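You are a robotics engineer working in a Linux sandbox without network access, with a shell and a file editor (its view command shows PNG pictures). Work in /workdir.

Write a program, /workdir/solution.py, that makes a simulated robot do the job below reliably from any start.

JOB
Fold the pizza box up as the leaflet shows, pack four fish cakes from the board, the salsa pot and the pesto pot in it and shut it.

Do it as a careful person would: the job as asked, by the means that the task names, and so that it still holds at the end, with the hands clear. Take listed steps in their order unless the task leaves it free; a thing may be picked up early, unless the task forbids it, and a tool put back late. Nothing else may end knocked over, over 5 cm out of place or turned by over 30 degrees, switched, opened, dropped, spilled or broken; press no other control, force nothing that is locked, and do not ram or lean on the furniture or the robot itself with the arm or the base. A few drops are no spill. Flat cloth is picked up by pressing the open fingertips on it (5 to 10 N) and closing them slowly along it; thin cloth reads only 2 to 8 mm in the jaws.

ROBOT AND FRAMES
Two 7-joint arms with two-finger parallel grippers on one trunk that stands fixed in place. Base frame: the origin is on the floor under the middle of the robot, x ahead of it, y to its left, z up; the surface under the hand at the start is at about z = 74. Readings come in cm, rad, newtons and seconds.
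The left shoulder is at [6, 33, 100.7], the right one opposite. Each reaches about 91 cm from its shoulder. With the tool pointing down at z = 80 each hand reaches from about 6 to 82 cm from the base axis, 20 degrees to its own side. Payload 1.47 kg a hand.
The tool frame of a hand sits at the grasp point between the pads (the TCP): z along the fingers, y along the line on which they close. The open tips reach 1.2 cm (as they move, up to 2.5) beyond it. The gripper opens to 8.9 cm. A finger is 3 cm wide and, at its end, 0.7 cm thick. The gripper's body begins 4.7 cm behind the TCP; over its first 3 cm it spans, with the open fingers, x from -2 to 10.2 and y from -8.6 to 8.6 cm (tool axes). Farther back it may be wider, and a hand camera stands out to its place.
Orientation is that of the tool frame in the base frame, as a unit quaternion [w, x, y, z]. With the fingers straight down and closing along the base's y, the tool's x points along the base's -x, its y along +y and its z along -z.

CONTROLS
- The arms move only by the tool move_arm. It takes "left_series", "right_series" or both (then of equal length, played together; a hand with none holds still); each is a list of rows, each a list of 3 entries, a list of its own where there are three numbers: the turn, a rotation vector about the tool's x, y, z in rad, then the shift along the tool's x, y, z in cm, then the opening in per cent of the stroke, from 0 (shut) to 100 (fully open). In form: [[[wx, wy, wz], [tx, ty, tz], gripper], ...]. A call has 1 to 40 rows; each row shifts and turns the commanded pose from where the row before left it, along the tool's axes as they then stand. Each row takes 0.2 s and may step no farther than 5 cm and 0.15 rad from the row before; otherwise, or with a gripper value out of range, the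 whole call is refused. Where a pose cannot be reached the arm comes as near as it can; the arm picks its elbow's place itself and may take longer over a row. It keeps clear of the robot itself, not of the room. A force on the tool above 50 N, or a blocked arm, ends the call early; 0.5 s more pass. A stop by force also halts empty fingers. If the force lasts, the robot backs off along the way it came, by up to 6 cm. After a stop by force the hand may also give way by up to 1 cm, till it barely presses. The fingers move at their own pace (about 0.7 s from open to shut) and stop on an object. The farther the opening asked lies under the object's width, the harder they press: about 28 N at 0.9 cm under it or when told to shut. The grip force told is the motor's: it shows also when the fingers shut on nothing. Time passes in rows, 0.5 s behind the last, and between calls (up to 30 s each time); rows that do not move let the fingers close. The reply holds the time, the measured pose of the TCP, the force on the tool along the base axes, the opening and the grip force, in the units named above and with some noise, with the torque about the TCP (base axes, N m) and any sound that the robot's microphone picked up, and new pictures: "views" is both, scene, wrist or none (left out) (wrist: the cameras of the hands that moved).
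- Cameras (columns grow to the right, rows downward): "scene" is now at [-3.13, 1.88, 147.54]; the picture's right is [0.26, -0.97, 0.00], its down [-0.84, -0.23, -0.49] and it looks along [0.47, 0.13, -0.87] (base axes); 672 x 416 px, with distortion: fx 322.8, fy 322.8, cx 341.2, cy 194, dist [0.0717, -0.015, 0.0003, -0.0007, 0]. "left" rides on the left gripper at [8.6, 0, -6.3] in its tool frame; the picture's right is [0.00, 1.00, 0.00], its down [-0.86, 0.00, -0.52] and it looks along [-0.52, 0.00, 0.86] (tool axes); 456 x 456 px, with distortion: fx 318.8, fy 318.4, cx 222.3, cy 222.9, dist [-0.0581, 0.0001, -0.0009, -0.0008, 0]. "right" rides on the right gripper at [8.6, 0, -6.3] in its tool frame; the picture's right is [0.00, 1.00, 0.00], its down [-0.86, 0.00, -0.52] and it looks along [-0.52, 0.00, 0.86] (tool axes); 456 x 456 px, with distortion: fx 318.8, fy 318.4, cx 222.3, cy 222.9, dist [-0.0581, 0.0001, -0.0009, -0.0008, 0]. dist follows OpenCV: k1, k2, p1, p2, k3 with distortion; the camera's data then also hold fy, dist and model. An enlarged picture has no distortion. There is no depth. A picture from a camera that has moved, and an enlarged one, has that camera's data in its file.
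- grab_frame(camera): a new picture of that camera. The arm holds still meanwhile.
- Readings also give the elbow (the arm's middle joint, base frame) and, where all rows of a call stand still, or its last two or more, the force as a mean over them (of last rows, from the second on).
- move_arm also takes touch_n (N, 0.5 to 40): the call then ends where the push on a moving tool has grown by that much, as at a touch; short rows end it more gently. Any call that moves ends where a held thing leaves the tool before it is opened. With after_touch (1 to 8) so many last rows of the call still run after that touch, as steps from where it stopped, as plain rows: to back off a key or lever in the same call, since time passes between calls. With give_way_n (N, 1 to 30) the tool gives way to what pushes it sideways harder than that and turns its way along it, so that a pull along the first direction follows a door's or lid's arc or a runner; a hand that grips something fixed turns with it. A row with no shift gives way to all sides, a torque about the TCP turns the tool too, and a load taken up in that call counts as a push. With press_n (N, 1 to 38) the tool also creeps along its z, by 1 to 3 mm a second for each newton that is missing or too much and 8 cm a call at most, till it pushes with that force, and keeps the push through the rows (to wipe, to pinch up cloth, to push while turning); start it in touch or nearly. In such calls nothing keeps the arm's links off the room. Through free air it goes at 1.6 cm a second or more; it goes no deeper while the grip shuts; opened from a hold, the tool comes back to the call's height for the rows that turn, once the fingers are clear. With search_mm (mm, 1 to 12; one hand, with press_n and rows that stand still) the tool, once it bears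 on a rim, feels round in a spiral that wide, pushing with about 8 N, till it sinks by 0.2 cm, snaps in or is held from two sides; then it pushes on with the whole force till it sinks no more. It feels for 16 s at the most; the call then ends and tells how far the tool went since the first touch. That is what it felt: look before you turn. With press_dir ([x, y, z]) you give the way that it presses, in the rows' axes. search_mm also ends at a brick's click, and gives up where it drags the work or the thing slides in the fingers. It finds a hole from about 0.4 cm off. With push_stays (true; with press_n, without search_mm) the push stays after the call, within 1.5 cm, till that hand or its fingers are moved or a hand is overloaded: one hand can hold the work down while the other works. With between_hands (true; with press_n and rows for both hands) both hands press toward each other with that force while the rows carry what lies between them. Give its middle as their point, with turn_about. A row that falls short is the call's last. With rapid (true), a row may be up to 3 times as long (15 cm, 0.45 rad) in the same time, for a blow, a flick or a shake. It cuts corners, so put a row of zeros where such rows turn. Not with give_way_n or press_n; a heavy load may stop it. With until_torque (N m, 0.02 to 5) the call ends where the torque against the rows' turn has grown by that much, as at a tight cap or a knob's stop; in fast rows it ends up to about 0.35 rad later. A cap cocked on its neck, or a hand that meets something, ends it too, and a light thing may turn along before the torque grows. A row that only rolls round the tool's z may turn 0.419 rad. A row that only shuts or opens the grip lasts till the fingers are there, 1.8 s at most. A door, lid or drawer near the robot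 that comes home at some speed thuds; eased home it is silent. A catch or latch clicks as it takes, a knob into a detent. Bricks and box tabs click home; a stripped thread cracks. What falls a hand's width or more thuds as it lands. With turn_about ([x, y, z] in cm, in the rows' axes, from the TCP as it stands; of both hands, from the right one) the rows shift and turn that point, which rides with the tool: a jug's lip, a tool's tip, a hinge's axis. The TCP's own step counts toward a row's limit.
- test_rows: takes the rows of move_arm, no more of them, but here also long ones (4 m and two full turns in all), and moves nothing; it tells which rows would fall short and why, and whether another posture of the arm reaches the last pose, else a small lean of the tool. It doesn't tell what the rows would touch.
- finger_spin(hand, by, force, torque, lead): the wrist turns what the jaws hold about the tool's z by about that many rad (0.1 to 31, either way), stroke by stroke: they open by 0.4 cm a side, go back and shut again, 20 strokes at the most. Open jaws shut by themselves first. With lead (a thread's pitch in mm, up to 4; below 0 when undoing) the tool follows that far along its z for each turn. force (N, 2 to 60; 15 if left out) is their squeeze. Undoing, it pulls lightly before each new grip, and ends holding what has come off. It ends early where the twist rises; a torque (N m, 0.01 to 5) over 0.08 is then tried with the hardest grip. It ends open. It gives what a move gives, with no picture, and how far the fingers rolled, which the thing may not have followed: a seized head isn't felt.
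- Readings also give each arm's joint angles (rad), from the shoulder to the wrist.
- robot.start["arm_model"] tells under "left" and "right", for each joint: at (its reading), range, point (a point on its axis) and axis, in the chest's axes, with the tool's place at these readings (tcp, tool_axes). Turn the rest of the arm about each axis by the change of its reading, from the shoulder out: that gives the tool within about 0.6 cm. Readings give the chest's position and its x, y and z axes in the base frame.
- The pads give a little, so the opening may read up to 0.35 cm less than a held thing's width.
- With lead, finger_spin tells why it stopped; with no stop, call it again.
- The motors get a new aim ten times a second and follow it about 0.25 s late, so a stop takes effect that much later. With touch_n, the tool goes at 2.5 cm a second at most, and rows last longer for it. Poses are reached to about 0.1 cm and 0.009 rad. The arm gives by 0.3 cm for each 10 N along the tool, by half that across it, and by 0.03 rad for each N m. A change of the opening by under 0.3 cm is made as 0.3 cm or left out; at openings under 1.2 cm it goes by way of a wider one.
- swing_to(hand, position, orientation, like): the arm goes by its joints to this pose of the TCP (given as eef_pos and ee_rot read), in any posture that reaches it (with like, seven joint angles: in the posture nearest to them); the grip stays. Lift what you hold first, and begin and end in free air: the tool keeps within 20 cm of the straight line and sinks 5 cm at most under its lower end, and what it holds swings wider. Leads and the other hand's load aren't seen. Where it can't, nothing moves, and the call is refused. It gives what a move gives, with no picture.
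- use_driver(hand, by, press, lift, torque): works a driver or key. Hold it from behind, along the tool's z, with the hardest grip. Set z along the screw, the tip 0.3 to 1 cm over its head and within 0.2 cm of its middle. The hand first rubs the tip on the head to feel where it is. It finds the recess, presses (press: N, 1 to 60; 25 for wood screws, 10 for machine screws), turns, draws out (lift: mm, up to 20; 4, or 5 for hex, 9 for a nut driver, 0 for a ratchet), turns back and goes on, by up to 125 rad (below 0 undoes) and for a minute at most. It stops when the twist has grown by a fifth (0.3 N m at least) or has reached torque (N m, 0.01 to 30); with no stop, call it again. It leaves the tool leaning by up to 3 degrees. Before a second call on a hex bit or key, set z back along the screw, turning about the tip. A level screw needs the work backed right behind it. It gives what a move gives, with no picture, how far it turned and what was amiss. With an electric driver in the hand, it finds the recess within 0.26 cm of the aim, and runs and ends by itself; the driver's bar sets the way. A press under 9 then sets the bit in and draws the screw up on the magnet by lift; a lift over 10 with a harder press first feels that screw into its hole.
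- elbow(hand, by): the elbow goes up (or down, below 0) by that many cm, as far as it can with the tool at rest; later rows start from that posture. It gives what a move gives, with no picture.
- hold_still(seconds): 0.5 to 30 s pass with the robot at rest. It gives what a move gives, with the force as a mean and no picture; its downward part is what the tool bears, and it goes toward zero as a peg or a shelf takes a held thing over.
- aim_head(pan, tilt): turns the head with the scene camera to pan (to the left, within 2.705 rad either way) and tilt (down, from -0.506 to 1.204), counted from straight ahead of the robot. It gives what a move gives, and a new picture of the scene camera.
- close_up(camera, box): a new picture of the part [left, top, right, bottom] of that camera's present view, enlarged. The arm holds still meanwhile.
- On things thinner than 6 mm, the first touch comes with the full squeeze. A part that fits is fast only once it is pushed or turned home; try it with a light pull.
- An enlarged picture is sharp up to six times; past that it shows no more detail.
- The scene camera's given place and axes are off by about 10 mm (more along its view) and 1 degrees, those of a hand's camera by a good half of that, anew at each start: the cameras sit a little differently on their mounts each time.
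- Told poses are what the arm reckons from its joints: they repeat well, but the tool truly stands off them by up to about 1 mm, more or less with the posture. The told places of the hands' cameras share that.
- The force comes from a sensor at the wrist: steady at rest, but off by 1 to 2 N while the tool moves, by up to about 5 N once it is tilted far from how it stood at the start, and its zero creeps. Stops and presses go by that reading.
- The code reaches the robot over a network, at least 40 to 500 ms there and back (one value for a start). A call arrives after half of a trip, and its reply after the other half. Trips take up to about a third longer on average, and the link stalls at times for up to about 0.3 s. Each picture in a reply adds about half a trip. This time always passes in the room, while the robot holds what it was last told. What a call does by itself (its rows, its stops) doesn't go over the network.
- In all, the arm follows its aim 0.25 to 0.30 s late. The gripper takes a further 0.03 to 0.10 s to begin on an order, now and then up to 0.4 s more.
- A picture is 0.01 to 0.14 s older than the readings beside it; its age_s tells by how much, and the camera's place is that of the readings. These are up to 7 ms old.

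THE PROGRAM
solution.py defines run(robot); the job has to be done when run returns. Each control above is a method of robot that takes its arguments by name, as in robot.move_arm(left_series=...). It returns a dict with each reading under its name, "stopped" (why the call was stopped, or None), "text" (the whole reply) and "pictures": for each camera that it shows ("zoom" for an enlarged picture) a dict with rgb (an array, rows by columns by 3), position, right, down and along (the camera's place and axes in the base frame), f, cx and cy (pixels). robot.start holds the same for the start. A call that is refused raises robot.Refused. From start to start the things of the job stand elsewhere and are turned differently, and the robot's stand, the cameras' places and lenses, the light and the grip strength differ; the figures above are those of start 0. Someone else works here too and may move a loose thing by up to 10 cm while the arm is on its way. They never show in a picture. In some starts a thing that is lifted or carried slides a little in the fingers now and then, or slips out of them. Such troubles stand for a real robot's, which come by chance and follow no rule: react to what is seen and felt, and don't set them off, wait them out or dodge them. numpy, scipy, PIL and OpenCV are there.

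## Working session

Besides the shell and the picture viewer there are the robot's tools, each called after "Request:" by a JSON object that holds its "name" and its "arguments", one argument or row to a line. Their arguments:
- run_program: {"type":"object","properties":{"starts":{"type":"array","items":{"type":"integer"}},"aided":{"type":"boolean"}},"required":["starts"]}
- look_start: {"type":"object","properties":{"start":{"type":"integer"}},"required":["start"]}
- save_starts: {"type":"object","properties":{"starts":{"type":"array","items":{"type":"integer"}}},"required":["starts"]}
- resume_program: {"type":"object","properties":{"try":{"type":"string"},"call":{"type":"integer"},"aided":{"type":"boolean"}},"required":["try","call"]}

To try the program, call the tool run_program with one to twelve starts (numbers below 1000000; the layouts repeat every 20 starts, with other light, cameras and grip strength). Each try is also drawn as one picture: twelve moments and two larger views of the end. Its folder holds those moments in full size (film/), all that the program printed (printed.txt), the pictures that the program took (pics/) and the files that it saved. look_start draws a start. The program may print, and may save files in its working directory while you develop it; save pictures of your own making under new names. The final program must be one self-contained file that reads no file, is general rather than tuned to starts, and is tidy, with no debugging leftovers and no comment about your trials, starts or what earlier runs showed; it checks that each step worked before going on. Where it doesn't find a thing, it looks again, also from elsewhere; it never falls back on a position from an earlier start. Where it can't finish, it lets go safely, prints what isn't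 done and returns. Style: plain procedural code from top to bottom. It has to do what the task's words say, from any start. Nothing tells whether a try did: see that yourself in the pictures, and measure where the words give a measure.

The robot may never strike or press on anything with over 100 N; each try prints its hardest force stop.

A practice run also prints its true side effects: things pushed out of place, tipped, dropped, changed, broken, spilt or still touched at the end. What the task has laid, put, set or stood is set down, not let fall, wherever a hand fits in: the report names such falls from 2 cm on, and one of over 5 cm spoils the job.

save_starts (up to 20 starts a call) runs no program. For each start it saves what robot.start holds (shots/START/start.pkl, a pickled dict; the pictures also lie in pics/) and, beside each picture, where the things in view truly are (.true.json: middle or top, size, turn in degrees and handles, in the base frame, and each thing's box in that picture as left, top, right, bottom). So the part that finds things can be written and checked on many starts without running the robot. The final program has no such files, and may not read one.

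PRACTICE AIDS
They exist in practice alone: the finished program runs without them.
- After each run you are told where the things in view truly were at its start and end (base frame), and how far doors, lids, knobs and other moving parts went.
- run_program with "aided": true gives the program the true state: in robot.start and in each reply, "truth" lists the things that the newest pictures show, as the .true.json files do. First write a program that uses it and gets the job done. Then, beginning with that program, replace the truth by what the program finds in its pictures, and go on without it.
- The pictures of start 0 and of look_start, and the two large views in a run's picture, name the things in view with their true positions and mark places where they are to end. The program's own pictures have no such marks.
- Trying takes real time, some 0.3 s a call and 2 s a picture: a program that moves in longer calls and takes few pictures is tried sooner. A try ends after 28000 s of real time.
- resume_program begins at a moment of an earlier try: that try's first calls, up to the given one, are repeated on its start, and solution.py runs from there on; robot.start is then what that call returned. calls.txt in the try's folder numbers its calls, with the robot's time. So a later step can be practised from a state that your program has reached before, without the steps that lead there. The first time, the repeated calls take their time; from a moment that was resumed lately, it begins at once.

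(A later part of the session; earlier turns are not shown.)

```bash
cd /workdir && cat build.sh && wc -l src/*.py && cat src/core.py src/dev.py
```

```text
cd /workdir/src; cat core.py dev.py $(ls vision.py fold.py lid.py pack.py 2>/dev/null) ${1:-main.py} > ../solution.py; python3 -m py_compile ../solution.py
  231 src/core.py
   69 src/dev.py
  184 src/fold.py
  176 src/lid.py
   20 src/main.py
  235 src/vision.py
    7 src/x1.py
   17 src/x2.py
   15 src/x3.py
   16 src/x4.py
   12 src/x5.py
  982 total
import re

import cv2
import numpy as np
from scipy.optimize import least_squares
from scipy.spatial.transform import Rotation

HANDS = ('left', 'right')
STROKE = 8.89                       # the jaws' full opening
SHOULDER = {'left': (6.0, 33.0), 'right': (6.0, -33.0)}
CHEST = 100.7                       # the shoulders' height
GIVE = np.array([0.05, 0.05, 0.035])   # cm by which an arm yields to each newton
OWN = {'left': 1, 'right': -1}      # the side (in y) on which each arm stands

# The box frame has its origin on the table under the middle of the box's floor,
# Y toward the front wall (the robot's left) and X toward the far side wall.
HALF = 9.65                         # middle of the floor to the creases round it
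WALL = 4.85                         # height of a wall
CARD = 0.3

now = {}                            # the robot, its last reply, the commanded poses, the box frame


class Trouble(Exception):
    """A step did not work, and trying again has not helped."""


# ---------------------------------------------------------------- frames and poses

def vec(*values):
    return np.array(values, float)


def turn(axis, degrees):
    return Rotation.from_euler(axis, degrees, degrees=True).as_matrix()


def cos(degrees):
    return np.cos(np.radians(degrees))


def sin(degrees):
    return np.sin(np.radians(degrees))


def wrap(degrees, period=360):
    return (degrees + period / 2) % period - period / 2


def set_box(x, y, yaw):
    now['box'] = vec(x, y, yaw)


def to_world(points, box=None):
    x, y, yaw = now['box'] if box is None else box
    return np.asarray(points, float) @ turn('z', yaw).T + vec(x, y, now['table'])


def to_box(points, box=None):
    x, y, yaw = now['box'] if box is None else box
    return (np.asarray(points, float) - vec(x, y, now['table'])) @ turn('z', yaw)


def tool(camera, lean_x=0, lean_y=0):
    """Fingers down, the hand camera toward the bearing `camera`, the wrist leaning toward +X and +Y."""
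    return turn('y', lean_x) @ turn('x', -lean_y) @ turn('z', camera) @ np.diag([1.0, -1.0, -1.0])


def tip_depth(width):
    """How far the fingertips stand beyond the TCP at this opening."""
    return 1.2 + 5.5 * (np.sqrt(1 - (width / 11 - 0.16) ** 2) - 0.7615)


def tip_offset(axes, width, finger):
    """Tool coordinates of the lowest point of the pad that lies toward `finger` (None: between the pads)."""
    side = 0 if finger is None else np.sign(axes[:, 1] @ np.asarray(finger, float))
    return vec(0, side * width / 2, tip_depth(width))


def at(point, axes, width=0.0, finger=None, box=None):
    """The waypoint that puts the end of a pad at `point`; all given in the box frame."""
    world_axes = turn('z', (now['box'] if box is None else box)[2]) @ axes
    return to_world(point, box) - world_axes @ tip_offset(axes, width, finger), world_axes, width


def measured(hand):
    w, x, y, z = now['reply'][hand + '_ee_rot']
    return np.array(now['reply'][hand + '_eef_pos'], float), Rotation.from_quat([x, y, z, w]).as_matrix()


def opening(hand):
    return now['reply'][hand + '_grip_width']


def tip(hand, finger=None):
    """Where the end of a pad is, in the box frame."""
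    position, axes = measured(hand)
    in_box = turn('z', -now['box'][2]) @ axes
    return to_box(position + axes @ tip_offset(in_box, min(opening(hand), STROKE), finger))


def force(hand):
    """The force on a hand, along the box's axes."""
    reply = now['reply']
    return turn('z', -now['box'][2]) @ np.array(reply.get(hand + '_mean force', reply[hand + '_contact_force']))


def shifted(hand, by, width=None):
    """The commanded pose of a hand, shifted along the box's axes."""
    position, axes, held = now[hand]
    return position + turn('z', now['box'][2]) @ np.asarray(by, float), axes, held if width is None else width


# ---------------------------------------------------------------- moving the arms

def call(control, **arguments):
    reply = getattr(now['robot'], control)(**arguments)
    if 'left_eef_pos' in reply:
        now['reply'] = reply
    return reply


def take_measured(hand):
    now[hand] = (*measured(hand), now[hand][2])


def stations(start, waypoints, step, swing):
    """The poses, one for each row, that lead from `start` through the waypoints."""
    poses = []
    for (position, axes, width), (new_position, new_axes, new_width) in zip([start] + waypoints, waypoints):
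        rotation = Rotation.from_matrix(axes.T @ new_axes).as_rotvec()
        shift = new_position - position
        count = int(np.ceil(max(1, np.linalg.norm(shift) / step, np.linalg.norm(rotation) / swing) - 1e-6))
        poses += [(position + shift * t, axes @ Rotation.from_rotvec(rotation * t).as_matrix(),
                   width + (new_width - width) * t) for t in np.arange(1, count + 1) / count]
    return poses


def rows_of(start, poses):
    return [[Rotation.from_matrix(axes.T @ new_axes).as_rotvec().tolist(),
             (axes.T @ (new_position - position)).tolist(), float(np.clip(width / STROKE * 100, 0, 100))]
            for (position, axes, _), (new_position, new_axes, width) in zip([start] + poses, poses)]


def move(ways, step=4.0, swing=0.14, settle=0, carrying=False, **options):
    """Takes each hand in `ways` through its waypoints. False if a touch, or the loss of a load, ended the way."""
    while ways:
        poses = {hand: stations(now[hand], way, step, swing) for hand, way in ways.items()}
        count = max(len(series) for series in poses.values()) + settle
        poses = {hand: series + series[-1:] * (count - len(series)) for hand, series in poses.items()}
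        done, settle = min(count, 40), 0
        reply = call('move_arm', **{hand + '_series': rows_of(now[hand], series[:done])
                                    for hand, series in poses.items()}, **options)
        for hand, series in poses.items():
            now[hand] = series[done - 1]
        if reply['stopped'] or 'short by' in reply['text']:
            for hand in ways:
                take_measured(hand)
            why = reply['stopped'] or 'a pose is out of reach'
            slipped = 'left the tool' in why
            if (slipped and carrying) or (not slipped and reply['stopped'] and 'touch_n' in options):
                return False
            if not slipped:
                raise Trouble(why)
            done = min(int(re.search(r'row (\d+)', why).group(1)) if 'row' in why else done, count - 1)
        ways = {hand: series[done:] for hand, series in poses.items() if done < count}
    return True


def bear(wanted, within=2.5, tries=5):
    """Shifts hands that touch something until the force on each is as wanted (None: any, along that axis)."""
    gain, before = dict.fromkeys(wanted, 1.0), {}
    for attempt in range(tries + 1):
        excess = {hand: np.nan_to_num(force(hand) - np.array(newtons, float)) for hand, newtons in wanted.items()}
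        if all(np.linalg.norm(newtons) < within for newtons in excess.values()):
            return True
        for hand, last in before.items():
            if np.linalg.norm(last) > within:
                gain[hand] = np.clip(gain[hand] / max(1 - excess[hand] @ last / (last @ last), 0.3), 0.7, 1.8)
        if attempt < tries:
            move({hand: [shifted(hand, newtons * GIVE * gain[hand])] for hand, newtons in excess.items()},
                 step=0.5, settle=2)
        before = excess
    return False


def travel(goals, **options):
    """Takes the hands straight to their goals together, each wrist rolling the way that its joint allows."""
    def bearing(vector):
        return np.degrees(np.arctan2(vector[1], vector[0]))

    def lean_and_roll(axes):
        axis = np.cross((0, 0, -1), axes[:, 2])
        lean = axis / max(np.linalg.norm(axis), 1e-9) * np.arccos(np.clip(-axes[2, 2], -1, 1))
        return lean, bearing(Rotation.from_rotvec(-lean).apply(axes[:, 0]))

    plans, count = {}, 1
    for hand, (position, axes, width) in goals.items():
        (lean, roll), (new_lean, new_roll) = lean_and_roll(now[hand][1]), lean_and_roll(axes)
        swept = wrap(bearing(position[:2] - SHOULDER[hand]) - bearing(now[hand][0][:2] - SHOULDER[hand]))
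        joint = OWN[hand] * np.degrees(now['reply'][hand + '_joint angles'][6])
        by = wrap(joint + new_roll - roll - swept) - joint + swept
        plans[hand] = lean, new_lean, roll, by
        turned = np.radians(abs(by)) + np.linalg.norm(new_lean - lean)
        count = max(count, int(turned / 0.145) + 1, int(np.linalg.norm(position - now[hand][0]) / 4.5) + 1)
    ways = {hand: [(now[hand][0] + (goals[hand][0] - now[hand][0]) * t,
                    Rotation.from_rotvec(lean + (new_lean - lean) * t).as_matrix() @ tool(roll + by * t),
                    goals[hand][2]) for t in np.arange(1, count + 1) / count]
            for hand, (lean, new_lean, roll, by) in plans.items()}
    return move(ways, step=4.9, swing=0.149, **options)


def hop(goals, height):
    """Takes the hands up until their fingertips are `height` over the table, across, and down to their goals."""
    def raised(waypoint):
        position, axes, width = waypoint
        return np.append(position[:2], max(position[2], now['table'] + height + 2)), axes, width

    if any(raised(now[hand])[0][2] > now[hand][0][2] + 0.5 for hand in goals):
        move({hand: [raised(now[hand])] for hand in goals}, step=4.9)
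    travel({hand: raised(goal) for hand, goal in goals.items()})
    if any(raised(goal)[0][2] > goal[0][2] for goal in goals.values()):
        move({hand: [goal] for hand, goal in goals.items()}, step=4.9)


def begin(robot):
    now.update(robot=robot, reply=robot.start, table=74.0, box=vec(0, 0, 0),
               mounts={camera: np.zeros(6) for camera in HANDS + ('scene',)})
    for hand in HANDS:
        now[hand] = (*measured(hand), min(opening(hand), STROKE))


# ---------------------------------------------------------------- DEV
LOG = open('log.txt', 'w')
DEV = {'n': 0, 'T': {}}
EDGE = [19,18,29,18,35,23,19,28,22,24,19,24,25,25,29,24,29,30,19,18]
XY0 = [(36.3,-8.8),(47.9,-19.7),(55.9,-12.5),(39.4,-18.3),(50.4,-31),(42.5,-14.2),(39.8,-21),(44.4,-9.7),(42.4,-19),(39.4,-19.6),(38.4,-14.8),(39.9,-17.7),(47.1,-17.2),(44.5,-9.5),(47.9,-25.5),(55.7,-19.2),(47.1,-7.7),(47.4,-23.1),(37.5,-16.4),(38.3,-14.1)]
def fm(v, d=1): return '[' + ' '.join('%.*f' % (d, x) for x in np.ravel(v)) + ']'
def note(r):
    for t in r.get('truth') or []: DEV['T'][t['name'].replace('pizza box ', '')] = t
    if r.get('truth'): DEV['truth'] = r['truth']
def angles():
    A = {''.join(w[0] for w in t['name'].split()[2:]): t['now'] for t in DEV.get('truth', []) if 'now' in t}
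    return ' '.join('%s=%.0f' % (k, v) for k, v in sorted(A.items()) if abs(v) > 1.5 and not (DEV.get('back') and k in ('fw', 'iw', 'wt', 'lfe', 'rfe', 'ls', 'rs')))
_call = call
def call(control, **k):
    r = _call(control, **k); DEV['n'] += 1; note(r)
    print('#', DEV['n'], control, {a: b for a, b in k.items() if 'series' not in a}, {a: len(b) for a, b in k.items() if 'series' in a}, file=LOG); print(r['text'], angles(), sep='\n', file=LOG, flush=True)
    for l in r['text'].split('\n'):
        if 'short by' in l or 'heard' in l or ('stopped' in l and 'touch_n' not in k): print('  !', DEV['n'], l[:170])
    return r
def rep(tag, hand=None, finger=None):
    s = '%d t%.0f %s' % (DEV['n'], now['reply']['time'], tag)
    if hand: s += ' tip%s F%s w%.1f' % (fm(tip(hand, finger), 2), fm(force(hand)), opening(hand))
    t = DEV['T'].get('pizza box')
    if t: s += ' box%s' % fm([*to_box(t['centre'])[:2], wrap(t['yaw'] - 180 - now['box'][2])]) + (' tilt%.0f' % t['tilt'] if t.get('tilt', 0) > 1 else '')
    print(s, angles())
def true_box():
    t = DEV['T']['pizza box']; set_box(*t['centre'][:2], wrap(t['yaw'] - 180))
def true_board():
    t = DEV['T'].get('board') or dict(size=[17, 27], yaw=-127, centre=[63.6, 6.3, 74.6]); a, b = t['size'][0] / 2, t['size'][1] / 2
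    return (vec((a, b, 0), (-a, b, 0), (-a, -b, 0), (a, -b, 0)) @ turn('z', t['yaw']).T + vec(*t['centre']))[:, :2]
def true_edge():
    return EDGE[int(np.argmin(np.linalg.norm(np.array(XY0) - now['box'][:2], axis=1)))]
def dev_begin(robot):
    begin(robot); note(robot.start)
    if 'pizza box' in DEV['T']: true_box()
def shot(point, size=16):
    pic = call('grab_frame', camera='scene')['pictures']['scene']
    d = to_world(point) - pic['position']; z = d @ pic['along']
    u = pic['cx'] + pic['f'] * (d @ pic['right']) / z; v = pic['cy'] + pic['f'] * (d @ pic['down']) / z; s = pic['f'] * size / z
    call('close_up', camera='scene', box=[int(max(0, u - s * 1.6)), int(max(0, v - s)), int(min(672, u + s * 1.6)), int(min(416, v + s))])
def hand_boxes(w):
    d = tip_depth(w); k = 5.3 + 3.3 * w / 8.89; B = []
    for s in (1, -1):
        for (y0, y1, z0, z1) in ((w / 2, w / 2 + .6, d - .9, d), (w / 2, w / 2 + 1.33, d - 4.05, d - .9), (w / 2, (w / 2 + 1.33 + k) / 2, d - 5.2, d - 3.6), (w / 4, k, -7.0, d - 5.2)):
            B.append(((-1.6, min(s * y0, s * y1), z0), (1.6, max(s * y0, s * y1), z1)))
    B += [((-2.2, -5.2, -7.7), (2.2, 5.2, -4.9)), ((-3.7, -5.2, -15), (3.7, 5.2, -7.7)), ((-6, -1.5, -12.5), (-3.3, 1.5, -8)), ((3, -.7, -10), (8, .7, -7)), ((7, -1.7, -9.5), (10.4, 1.7, -5)), ((-4.5, -4.5, -27), (4.5, 4.5, -15))]
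    return np.array(B)
_G = np.array([(a, b, c) for a in np.linspace(0, 1, 5) for b in np.linspace(0, 1, 5) for c in np.linspace(0, 1, 5) if {a, b, c} & {0, 1}])
def hand_points(wp):
    B = hand_boxes(wp[2]); return (B[:, None, 0] + _G[None] * (B[:, None, 1] - B[:, None, 0])).reshape(-1, 3) @ wp[1].T + wp[0]
def sdist(P, wp):
    B = hand_boxes(wp[2]); q = ((P - wp[0]) @ wp[1])[:, None]
    e = np.maximum(B[None, :, 0] - q, q - B[None, :, 1]); return np.linalg.norm(np.maximum(e, 0), axis=2) + np.minimum(e.max(2), 0)
def clear(a, b):
    if np.linalg.norm(a[0] - b[0]) > 35: return 20
    return min(sdist(hand_points(a), b).min(), sdist(hand_points(b), a).min())
_move = move
def move(ways, **k):
    n = max(len(w) for w in ways.values()); worst = 99
    for i in sorted(set(list(range(0, n, max(1, n // 6))) + [n - 1])):
        wp = [ways[h][min(i, len(ways[h]) - 1)] if h in ways else now[h] for h in HANDS]
        worst = min(worst, clear(*wp))
    if worst < 0.8: print('  ! hands %.1f apart in call %d' % (worst, DEV['n'] + 1))
    return _move(ways, **k)

def watch_lid():
    DEV["back"] = 1; shot((0, -24, 4), 13); return
    DEV['back'] = 1; shot((0, -24, 4), 13); print('seen', [t['name'].replace('pizza box ', '') for t in DEV['truth']])
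```

```bash
cd /workdir && cat src/vision.py
```

```text
# ---------------------------------------------------------------- the box as a model

def panel_list():
    """For each panel: the panel that it hangs on, a point of its crease, its outward direction and its corners."""
    def across(*corners):
        return list(corners) + [(-x, y) for x, y in corners[::-1]]

    panels = {
        'floor': (None, (0, -HALF), (0, 1), across((HALF, -HALF), (HALF, HALF))),
        'front wall': ('floor', (0, HALF), (0, 1), across((9.7, HALF), (9.7, 14.5))),
        'wall top': ('front wall', (0, 14.5), (0, 1), across((9.35, 14.5), (9.35, 15.1))),
        'inner wall': ('wall top', (0, 15.1), (0, 1), across((9.33, 15.1), (9.07, 19.65))),
        'back wall': ('floor', (0, -HALF), (0, -1), across((HALF, -14.5), (HALF, -HALF))),
        'lid': ('back wall', (0, -14.5), (0, -1), across((9.3, -32.85), (9.3, -14.5))),
        'flap': ('lid', (0, -32.85), (0, -1), across((7.55, -36.85), (8.75, -32.85)))}
    for side, name in SIDES.items():
        def mirrored(*corners):
            return [(side * x, y) for x, y in corners]

        panels[name + ' side'] = ('floor', (side * HALF, 0), (side, 0),
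                                  mirrored((HALF, -9.35), (14.45, -9.35), (14.45, 9.35), (HALF, 9.35)))
        panels[name + ' front ear'] = (name + ' side', (0, 9.35), (0, 1),
                                       mirrored((9.9, 9.35), (14.25, 9.35), (14.25, 13.3), (13.3, 15.25), (9.9, 15.25)))
        panels[name + ' back ear'] = (name + ' side', (0, -9.35), (0, -1),
                                      mirrored((9.9, -14.8), (13.3, -14.8), (14.25, -12.85), (14.25, -9.35), (9.9, -9.35)))
        panels[name + ' wing'] = ('lid', (side * 9.22, 0), (side, 0),
                                  mirrored((9.22, -32.15), (13.22, -30.6), (13.22, -19.45), (11.9, -17), (10.5, -15.55),
                                           (9.22, -15.05)))
    return panels


def edge_samples():
    """Points along all edges of the panels' two faces: panel, the two corners' numbers and the share between them."""
    samples, first = [], 0
    for panel, (_, _, _, corners) in enumerate(PANELS.values()):
        for face in range(2):
            for i, corner in enumerate(corners):
                j = (i + 1) % len(corners)
                count = int(np.linalg.norm(np.subtract(corners[j], corner)) / 0.7)
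                samples += [(panel, first + i, first + j, (k + 1) / (count + 1)) for k in range(count)]
            first += len(corners)
    return np.array(samples)


SIDES = {1: 'far', -1: 'near'}
PANELS = panel_list()
SAMPLES = edge_samples()


def slabs(folds):
    """The corners of each panel in the box frame. `folds` gives the creases' angles; 'floor' tips the tray up."""
    frames, result = {None: (np.eye(3), np.zeros(3))}, []
    for name, (parent, crease, outward, corners) in PANELS.items():
        crease = vec(*crease, CARD / 2)
        bend = cv2.Rodrigues(vec(outward[1], -outward[0], 0) * np.radians(folds.get(name, 0)))[0]
        if name == 'back wall' and 'floor' in folds:
            parent = None
        axes, origin = frames[parent]
        axes, origin = frames[name] = axes @ bend, axes @ (crease - bend @ crease) + origin
        result.append(np.array([(x, y, z) for z in (0, CARD) for x, y in corners]) @ axes.T + origin)
    return result


def sample_points(corners, samples):
    share = samples[:, 3:]
    return corners[samples[:, 1].astype(int)] * (1 - share) + corners[samples[:, 2].astype(int)] * share


# ---------------------------------------------------------------- pictures

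def view_of(picture, camera):
    """A picture without distortion or colour cast, with its camera's pose and the place of the arms in it."""
    matrix = np.array([[picture['f'], 0, picture['cx']], [0, picture.get('fy', picture['f']), picture['cy']], [0, 0, 1]])
    rgb = np.ascontiguousarray(picture['rgb'])
    if picture.get('dist') is not None:
        rgb = cv2.undistort(rgb, matrix, np.array(picture['dist'], float))
    rgb = rgb.astype(np.float32) + 2
    red, blue = cv2.GaussianBlur(rgb, (0, 0), 1)[..., 0], cv2.GaussianBlur(rgb, (0, 0), 1)[..., 2]
    bright = blue >= np.percentile(blue, 88)
    rgb /= np.median(rgb[bright & (red > 0.8 * blue)], axis=0)
    smooth = np.log(cv2.GaussianBlur(rgb, (0, 0), 1))
    view = dict(camera=camera, matrix=matrix, rgb=rgb, light=np.exp(smooth.max(axis=2)),
                warm=smooth[..., 0] - smooth[..., 2], red=smooth[..., 0] - smooth[..., 1],
                position=np.array(picture['position'], float),
                axes=np.array([picture['right'], picture['down'], picture['along']], float).T,
                carrier=np.eye(3) if camera == 'scene' else measured(camera)[1])
    view['hidden'] = arm_mask(view)
    return view


def lens(view, mount=None):
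    """The camera's true place and axes. `mount` is the shift and turn by which it sits off its given pose."""
    mount = now['mounts'][view['camera']] if mount is None else mount
    return (view['position'] + view['carrier'] @ mount[:3],
            cv2.Rodrigues(view['carrier'] @ np.radians(mount[3:]))[0] @ view['axes'])


def project(view, points, mount=None):
    """Pixels of points in the base frame, and how many pixels a cm takes there."""
    position, axes = lens(view, mount)
    seen = (np.asarray(points, float) - position) @ axes
    depth = np.maximum(seen[..., 2], 0.5)
    return seen[..., :2] / depth[..., None] * np.diag(view['matrix'])[:2] + view['matrix'][:2, 2], view['matrix'][0, 0] / depth


def on_level(view, pixels, height):
    """Where the rays through these pixels meet the level `height` over the table."""
    position, axes = lens(view)
    rays = np.concatenate([pixels, np.ones_like(pixels[..., :1])], axis=-1) @ np.linalg.inv(view['matrix']).T @ axes.T
    return position + rays * (now['table'] + height - position[2]) / np.minimum(rays[..., 2:], -1e-3)


def pick(image, pixels):
    """The image's values at these pixels, 0 outside."""
    grid = np.asarray(pixels, np.float32).reshape(len(pixels), -1, 2)
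    return cv2.remap(image, grid, None, cv2.INTER_LINEAR).reshape(np.shape(pixels)[:-1] + image.shape[2:])


def arm_mask(view):
    """The part of a picture that the arms may hide."""
    mask = np.zeros(view['warm'].shape, np.float32)
    for hand in HANDS:
        position, axes = measured(hand)
        half = min(opening(hand), STROKE) / 2
        chains = [[((0, side * (half + 0.3), 1.5), 1.8), ((0, side * (half + 1), -2), 2), ((0, side * (4 + 0.7 * half), -5), 2.4),
                   ((0, side * 2.5, -9), 3.8)] for side in (1, -1)]
        if hand != view['camera']:
            chains += [[((0, 0, -10), 5), ((0, 0, -27), 6)], [((-4, 0, -10), 2.5), ((9, 0, -7.5), 2.8)]]
        chains = [[(position + axes @ point, radius) for point, radius in chain] for chain in chains]
        if hand != view['camera']:
            elbow = np.array(now['reply'][hand + '_elbow'], float)
            chains.append([(position - 25 * axes[:, 2], 8), (elbow, 8), (vec(*SHOULDER[hand], CHEST), 8)])
        for chain in chains:
            for (start, radius), (end, end_radius) in zip(chain, chain[1:]):
                pixels, scales = project(view, np.linspace(start, end, 12))
                for pixel, scale, size in zip(pixels, scales, np.linspace(radius, end_radius, 12)):
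                    if scale < view['matrix'][0, 0] / 4:
                        cv2.circle(mask, (int(pixel[0]), int(pixel[1])), int(size * scale), 1, -1)
    return mask


def snap(camera):
    return view_of(call('grab_frame', camera=camera)['pictures'][camera], camera)


def enlarged(points, margin):
    """An enlarged picture from the scene camera that takes in these points."""
    pixels, scales = project(now['scene'], points)
    low = np.maximum(pixels.min(axis=0) - margin * scales.mean(), 0)
    high = np.minimum(pixels.max(axis=0) + margin * scales.mean(), now['scene']['warm'].shape[::-1])
    reply = call('close_up', camera='scene', box=[int(value) for value in (*low, *high)])
    return view_of(reply['pictures']['zoom'], 'scene')


# ---------------------------------------------------------------- finding the box

def rough_box(view, folds, near, reach, turns):
    """The place within `reach` cm and `turns` degrees of `near` where the model best covers the brown of the card."""
    cell, half = 0.5, 48
    steps = np.arange(-half - reach, half + reach, cell)
    grid = np.stack([*np.meshgrid(near[0] + steps, near[1] + steps), np.full((len(steps),) * 2, now['table'])], axis=-1)
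    card = ((view['warm'] > 0.3) & (view['red'] < 0.38) & (view['light'] > 0.2)).astype(np.float32)
    brown = pick((card - 0.5) * (1 - view['hidden']), project(view, grid)[0])
    parts, found = slabs(folds), []
    for yaw in near[2] + np.arange(-turns, turns + 1, 3):
        shape = np.zeros((int(2 * half / cell),) * 2, np.float32)
        for corners in parts:
            shadow = on_level(view, project(view, to_world(corners, (*near[:2], yaw)))[0], 0)
            cv2.fillConvexPoly(shape, cv2.convexHull(np.round((shadow[:, :2] - near[:2] + half) / cell).astype(np.int32)), 1)
        template = 2 * shape - cv2.dilate(shape, np.ones((11, 11), np.uint8))
        _, score, _, (column, row) = cv2.minMaxLoc(cv2.matchTemplate(brown, template, cv2.TM_CCORR))
        found.append((score, near[0] - reach + column * cell, near[1] - reach + row * cell, yaw))
    return vec(*max(found)[1:])


def match_outline(view, folds, box, mount, reach):
    """For the visible points of the model's outline: their samples, normals, scales and the card's edge near each."""
    parts = slabs(folds)
    corners, scales = project(view, to_world(np.concatenate(parts), box), mount)
    shape = np.zeros(np.multiply(view['warm'].shape, 4), np.uint8)
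    for part in np.split(corners, np.cumsum([len(part) for part in parts])[:-1]):
        cv2.fillConvexPoly(shape, cv2.convexHull(np.round(np.clip(part, -4000, 4000) * 64).astype(np.int32)), 1, shift=4)
    pixels, scale = project(view, to_world(sample_points(np.concatenate(parts), SAMPLES), box), mount)
    along = corners[SAMPLES[:, 2].astype(int)] - corners[SAMPLES[:, 1].astype(int)]
    normals = along[:, ::-1] * (1, -1) / (np.linalg.norm(along, axis=1, keepdims=True) + 1e-9)
    normals *= np.where(pick(shape, 4 * (pixels + 0.6 * normals)) > 0, -1, 1)[:, None]

    def across(image, offsets, zoom=1):
        return pick(image, zoom * (pixels[:, None] + normals[:, None] * np.asarray(offsets)[..., None]))

    free = 1 - view['hidden']
    keep = (across(shape, (0.5, 2, 4, 6), 4).max(axis=1) == 0) & (across(shape, (-1, -2.5), 4).min(axis=1) > 0)
    keep &= across(free, (-4, 0, 4)).min(axis=1) > 0.99
    pixels, normals, scale = pixels[keep], normals[keep], scale[keep]
    if not keep.any():
        return SAMPLES[keep], normals, scale, pixels
    offsets = np.arange(-60, 60.1, 0.5)
    offsets = offsets[np.abs(offsets) < reach * scale.max() + 1.5]
    blue = np.ascontiguousarray(view['rgb'][..., 2])
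    rise = across(blue, offsets + 1) - across(blue, offsets - 1)
    rise *= (across(view['warm'], offsets + 3.5) < 0.24) & (np.abs(offsets) < reach * scale[:, None] + 1.5)
    rise *= np.maximum(across(view['warm'], offsets - 3), across(view['warm'], offsets - 5)) > 0.28
    weight = np.maximum(rise - 0.6 * rise.max(axis=1, keepdims=True), 0)
    weight *= np.abs(offsets - offsets[rise.argmax(axis=1)][:, None]) < 2.1
    offset = np.where(rise.max(axis=1) > 0.07, weight @ offsets / (weight.sum(axis=1) + 1e-9), np.nan)
    return SAMPLES[keep], normals, scale, pixels + normals * offset[:, None]


def fit_box(views, folds, box, loose=(), cameras=()):
    """Fits the box's place, the `loose` creases and the `cameras`' mounts to the card's outline in the views.

    Returns the place, the creases, the mounts and, for each panel, whether each visible point lies on the outline."""
    def unpack(values):
        mounts = dict(now['mounts'], **dict(zip(cameras, values[3 + len(loose):].reshape(-1, 6))))
        return values[:3], dict(folds, **dict(zip(loose, values[3:]))), mounts

    def misses(values):
        place, angles, mounts = unpack(values)
        corners = to_world(np.concatenate(slabs(angles)), place)
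        return np.concatenate([
            np.sum((project(view, sample_points(corners, samples), mounts[view['camera']])[0] - edges) * normals, axis=1) / scale
            for view, (samples, normals, scale, edges) in zip(views, matches)])

    prior = np.concatenate([box, [folds.get(name, 0) for name in loose], np.zeros(6 * len(cameras))])
    spread = np.concatenate([(3, 3, 8), [6] * len(loose), [0.7] * 6 * len(cameras)])
    values = np.concatenate([prior[:3 + len(loose)]] + [now['mounts'][camera] for camera in cameras])
    for reach in (2.0, 1.2, 0.6, 0.3):
        place, angles, mounts = unpack(values)
        matches = [match_outline(view, angles, place, mounts[view['camera']], reach) for view in views]
        values = least_squares(lambda v: np.append(np.nan_to_num(misses(v)), 0.03 * (v - prior) / spread), values,
                               loss='cauchy', f_scale=reach / 4, x_scale=spread, max_nfev=12).x
    hits = np.abs(np.nan_to_num(misses(values), nan=9)) < 0.22
    panels = np.concatenate([match[0][:, 0] for match in matches])
    return (*unpack(values), {name: hits[panels == number] for number, name in enumerate(PANELS)})
```

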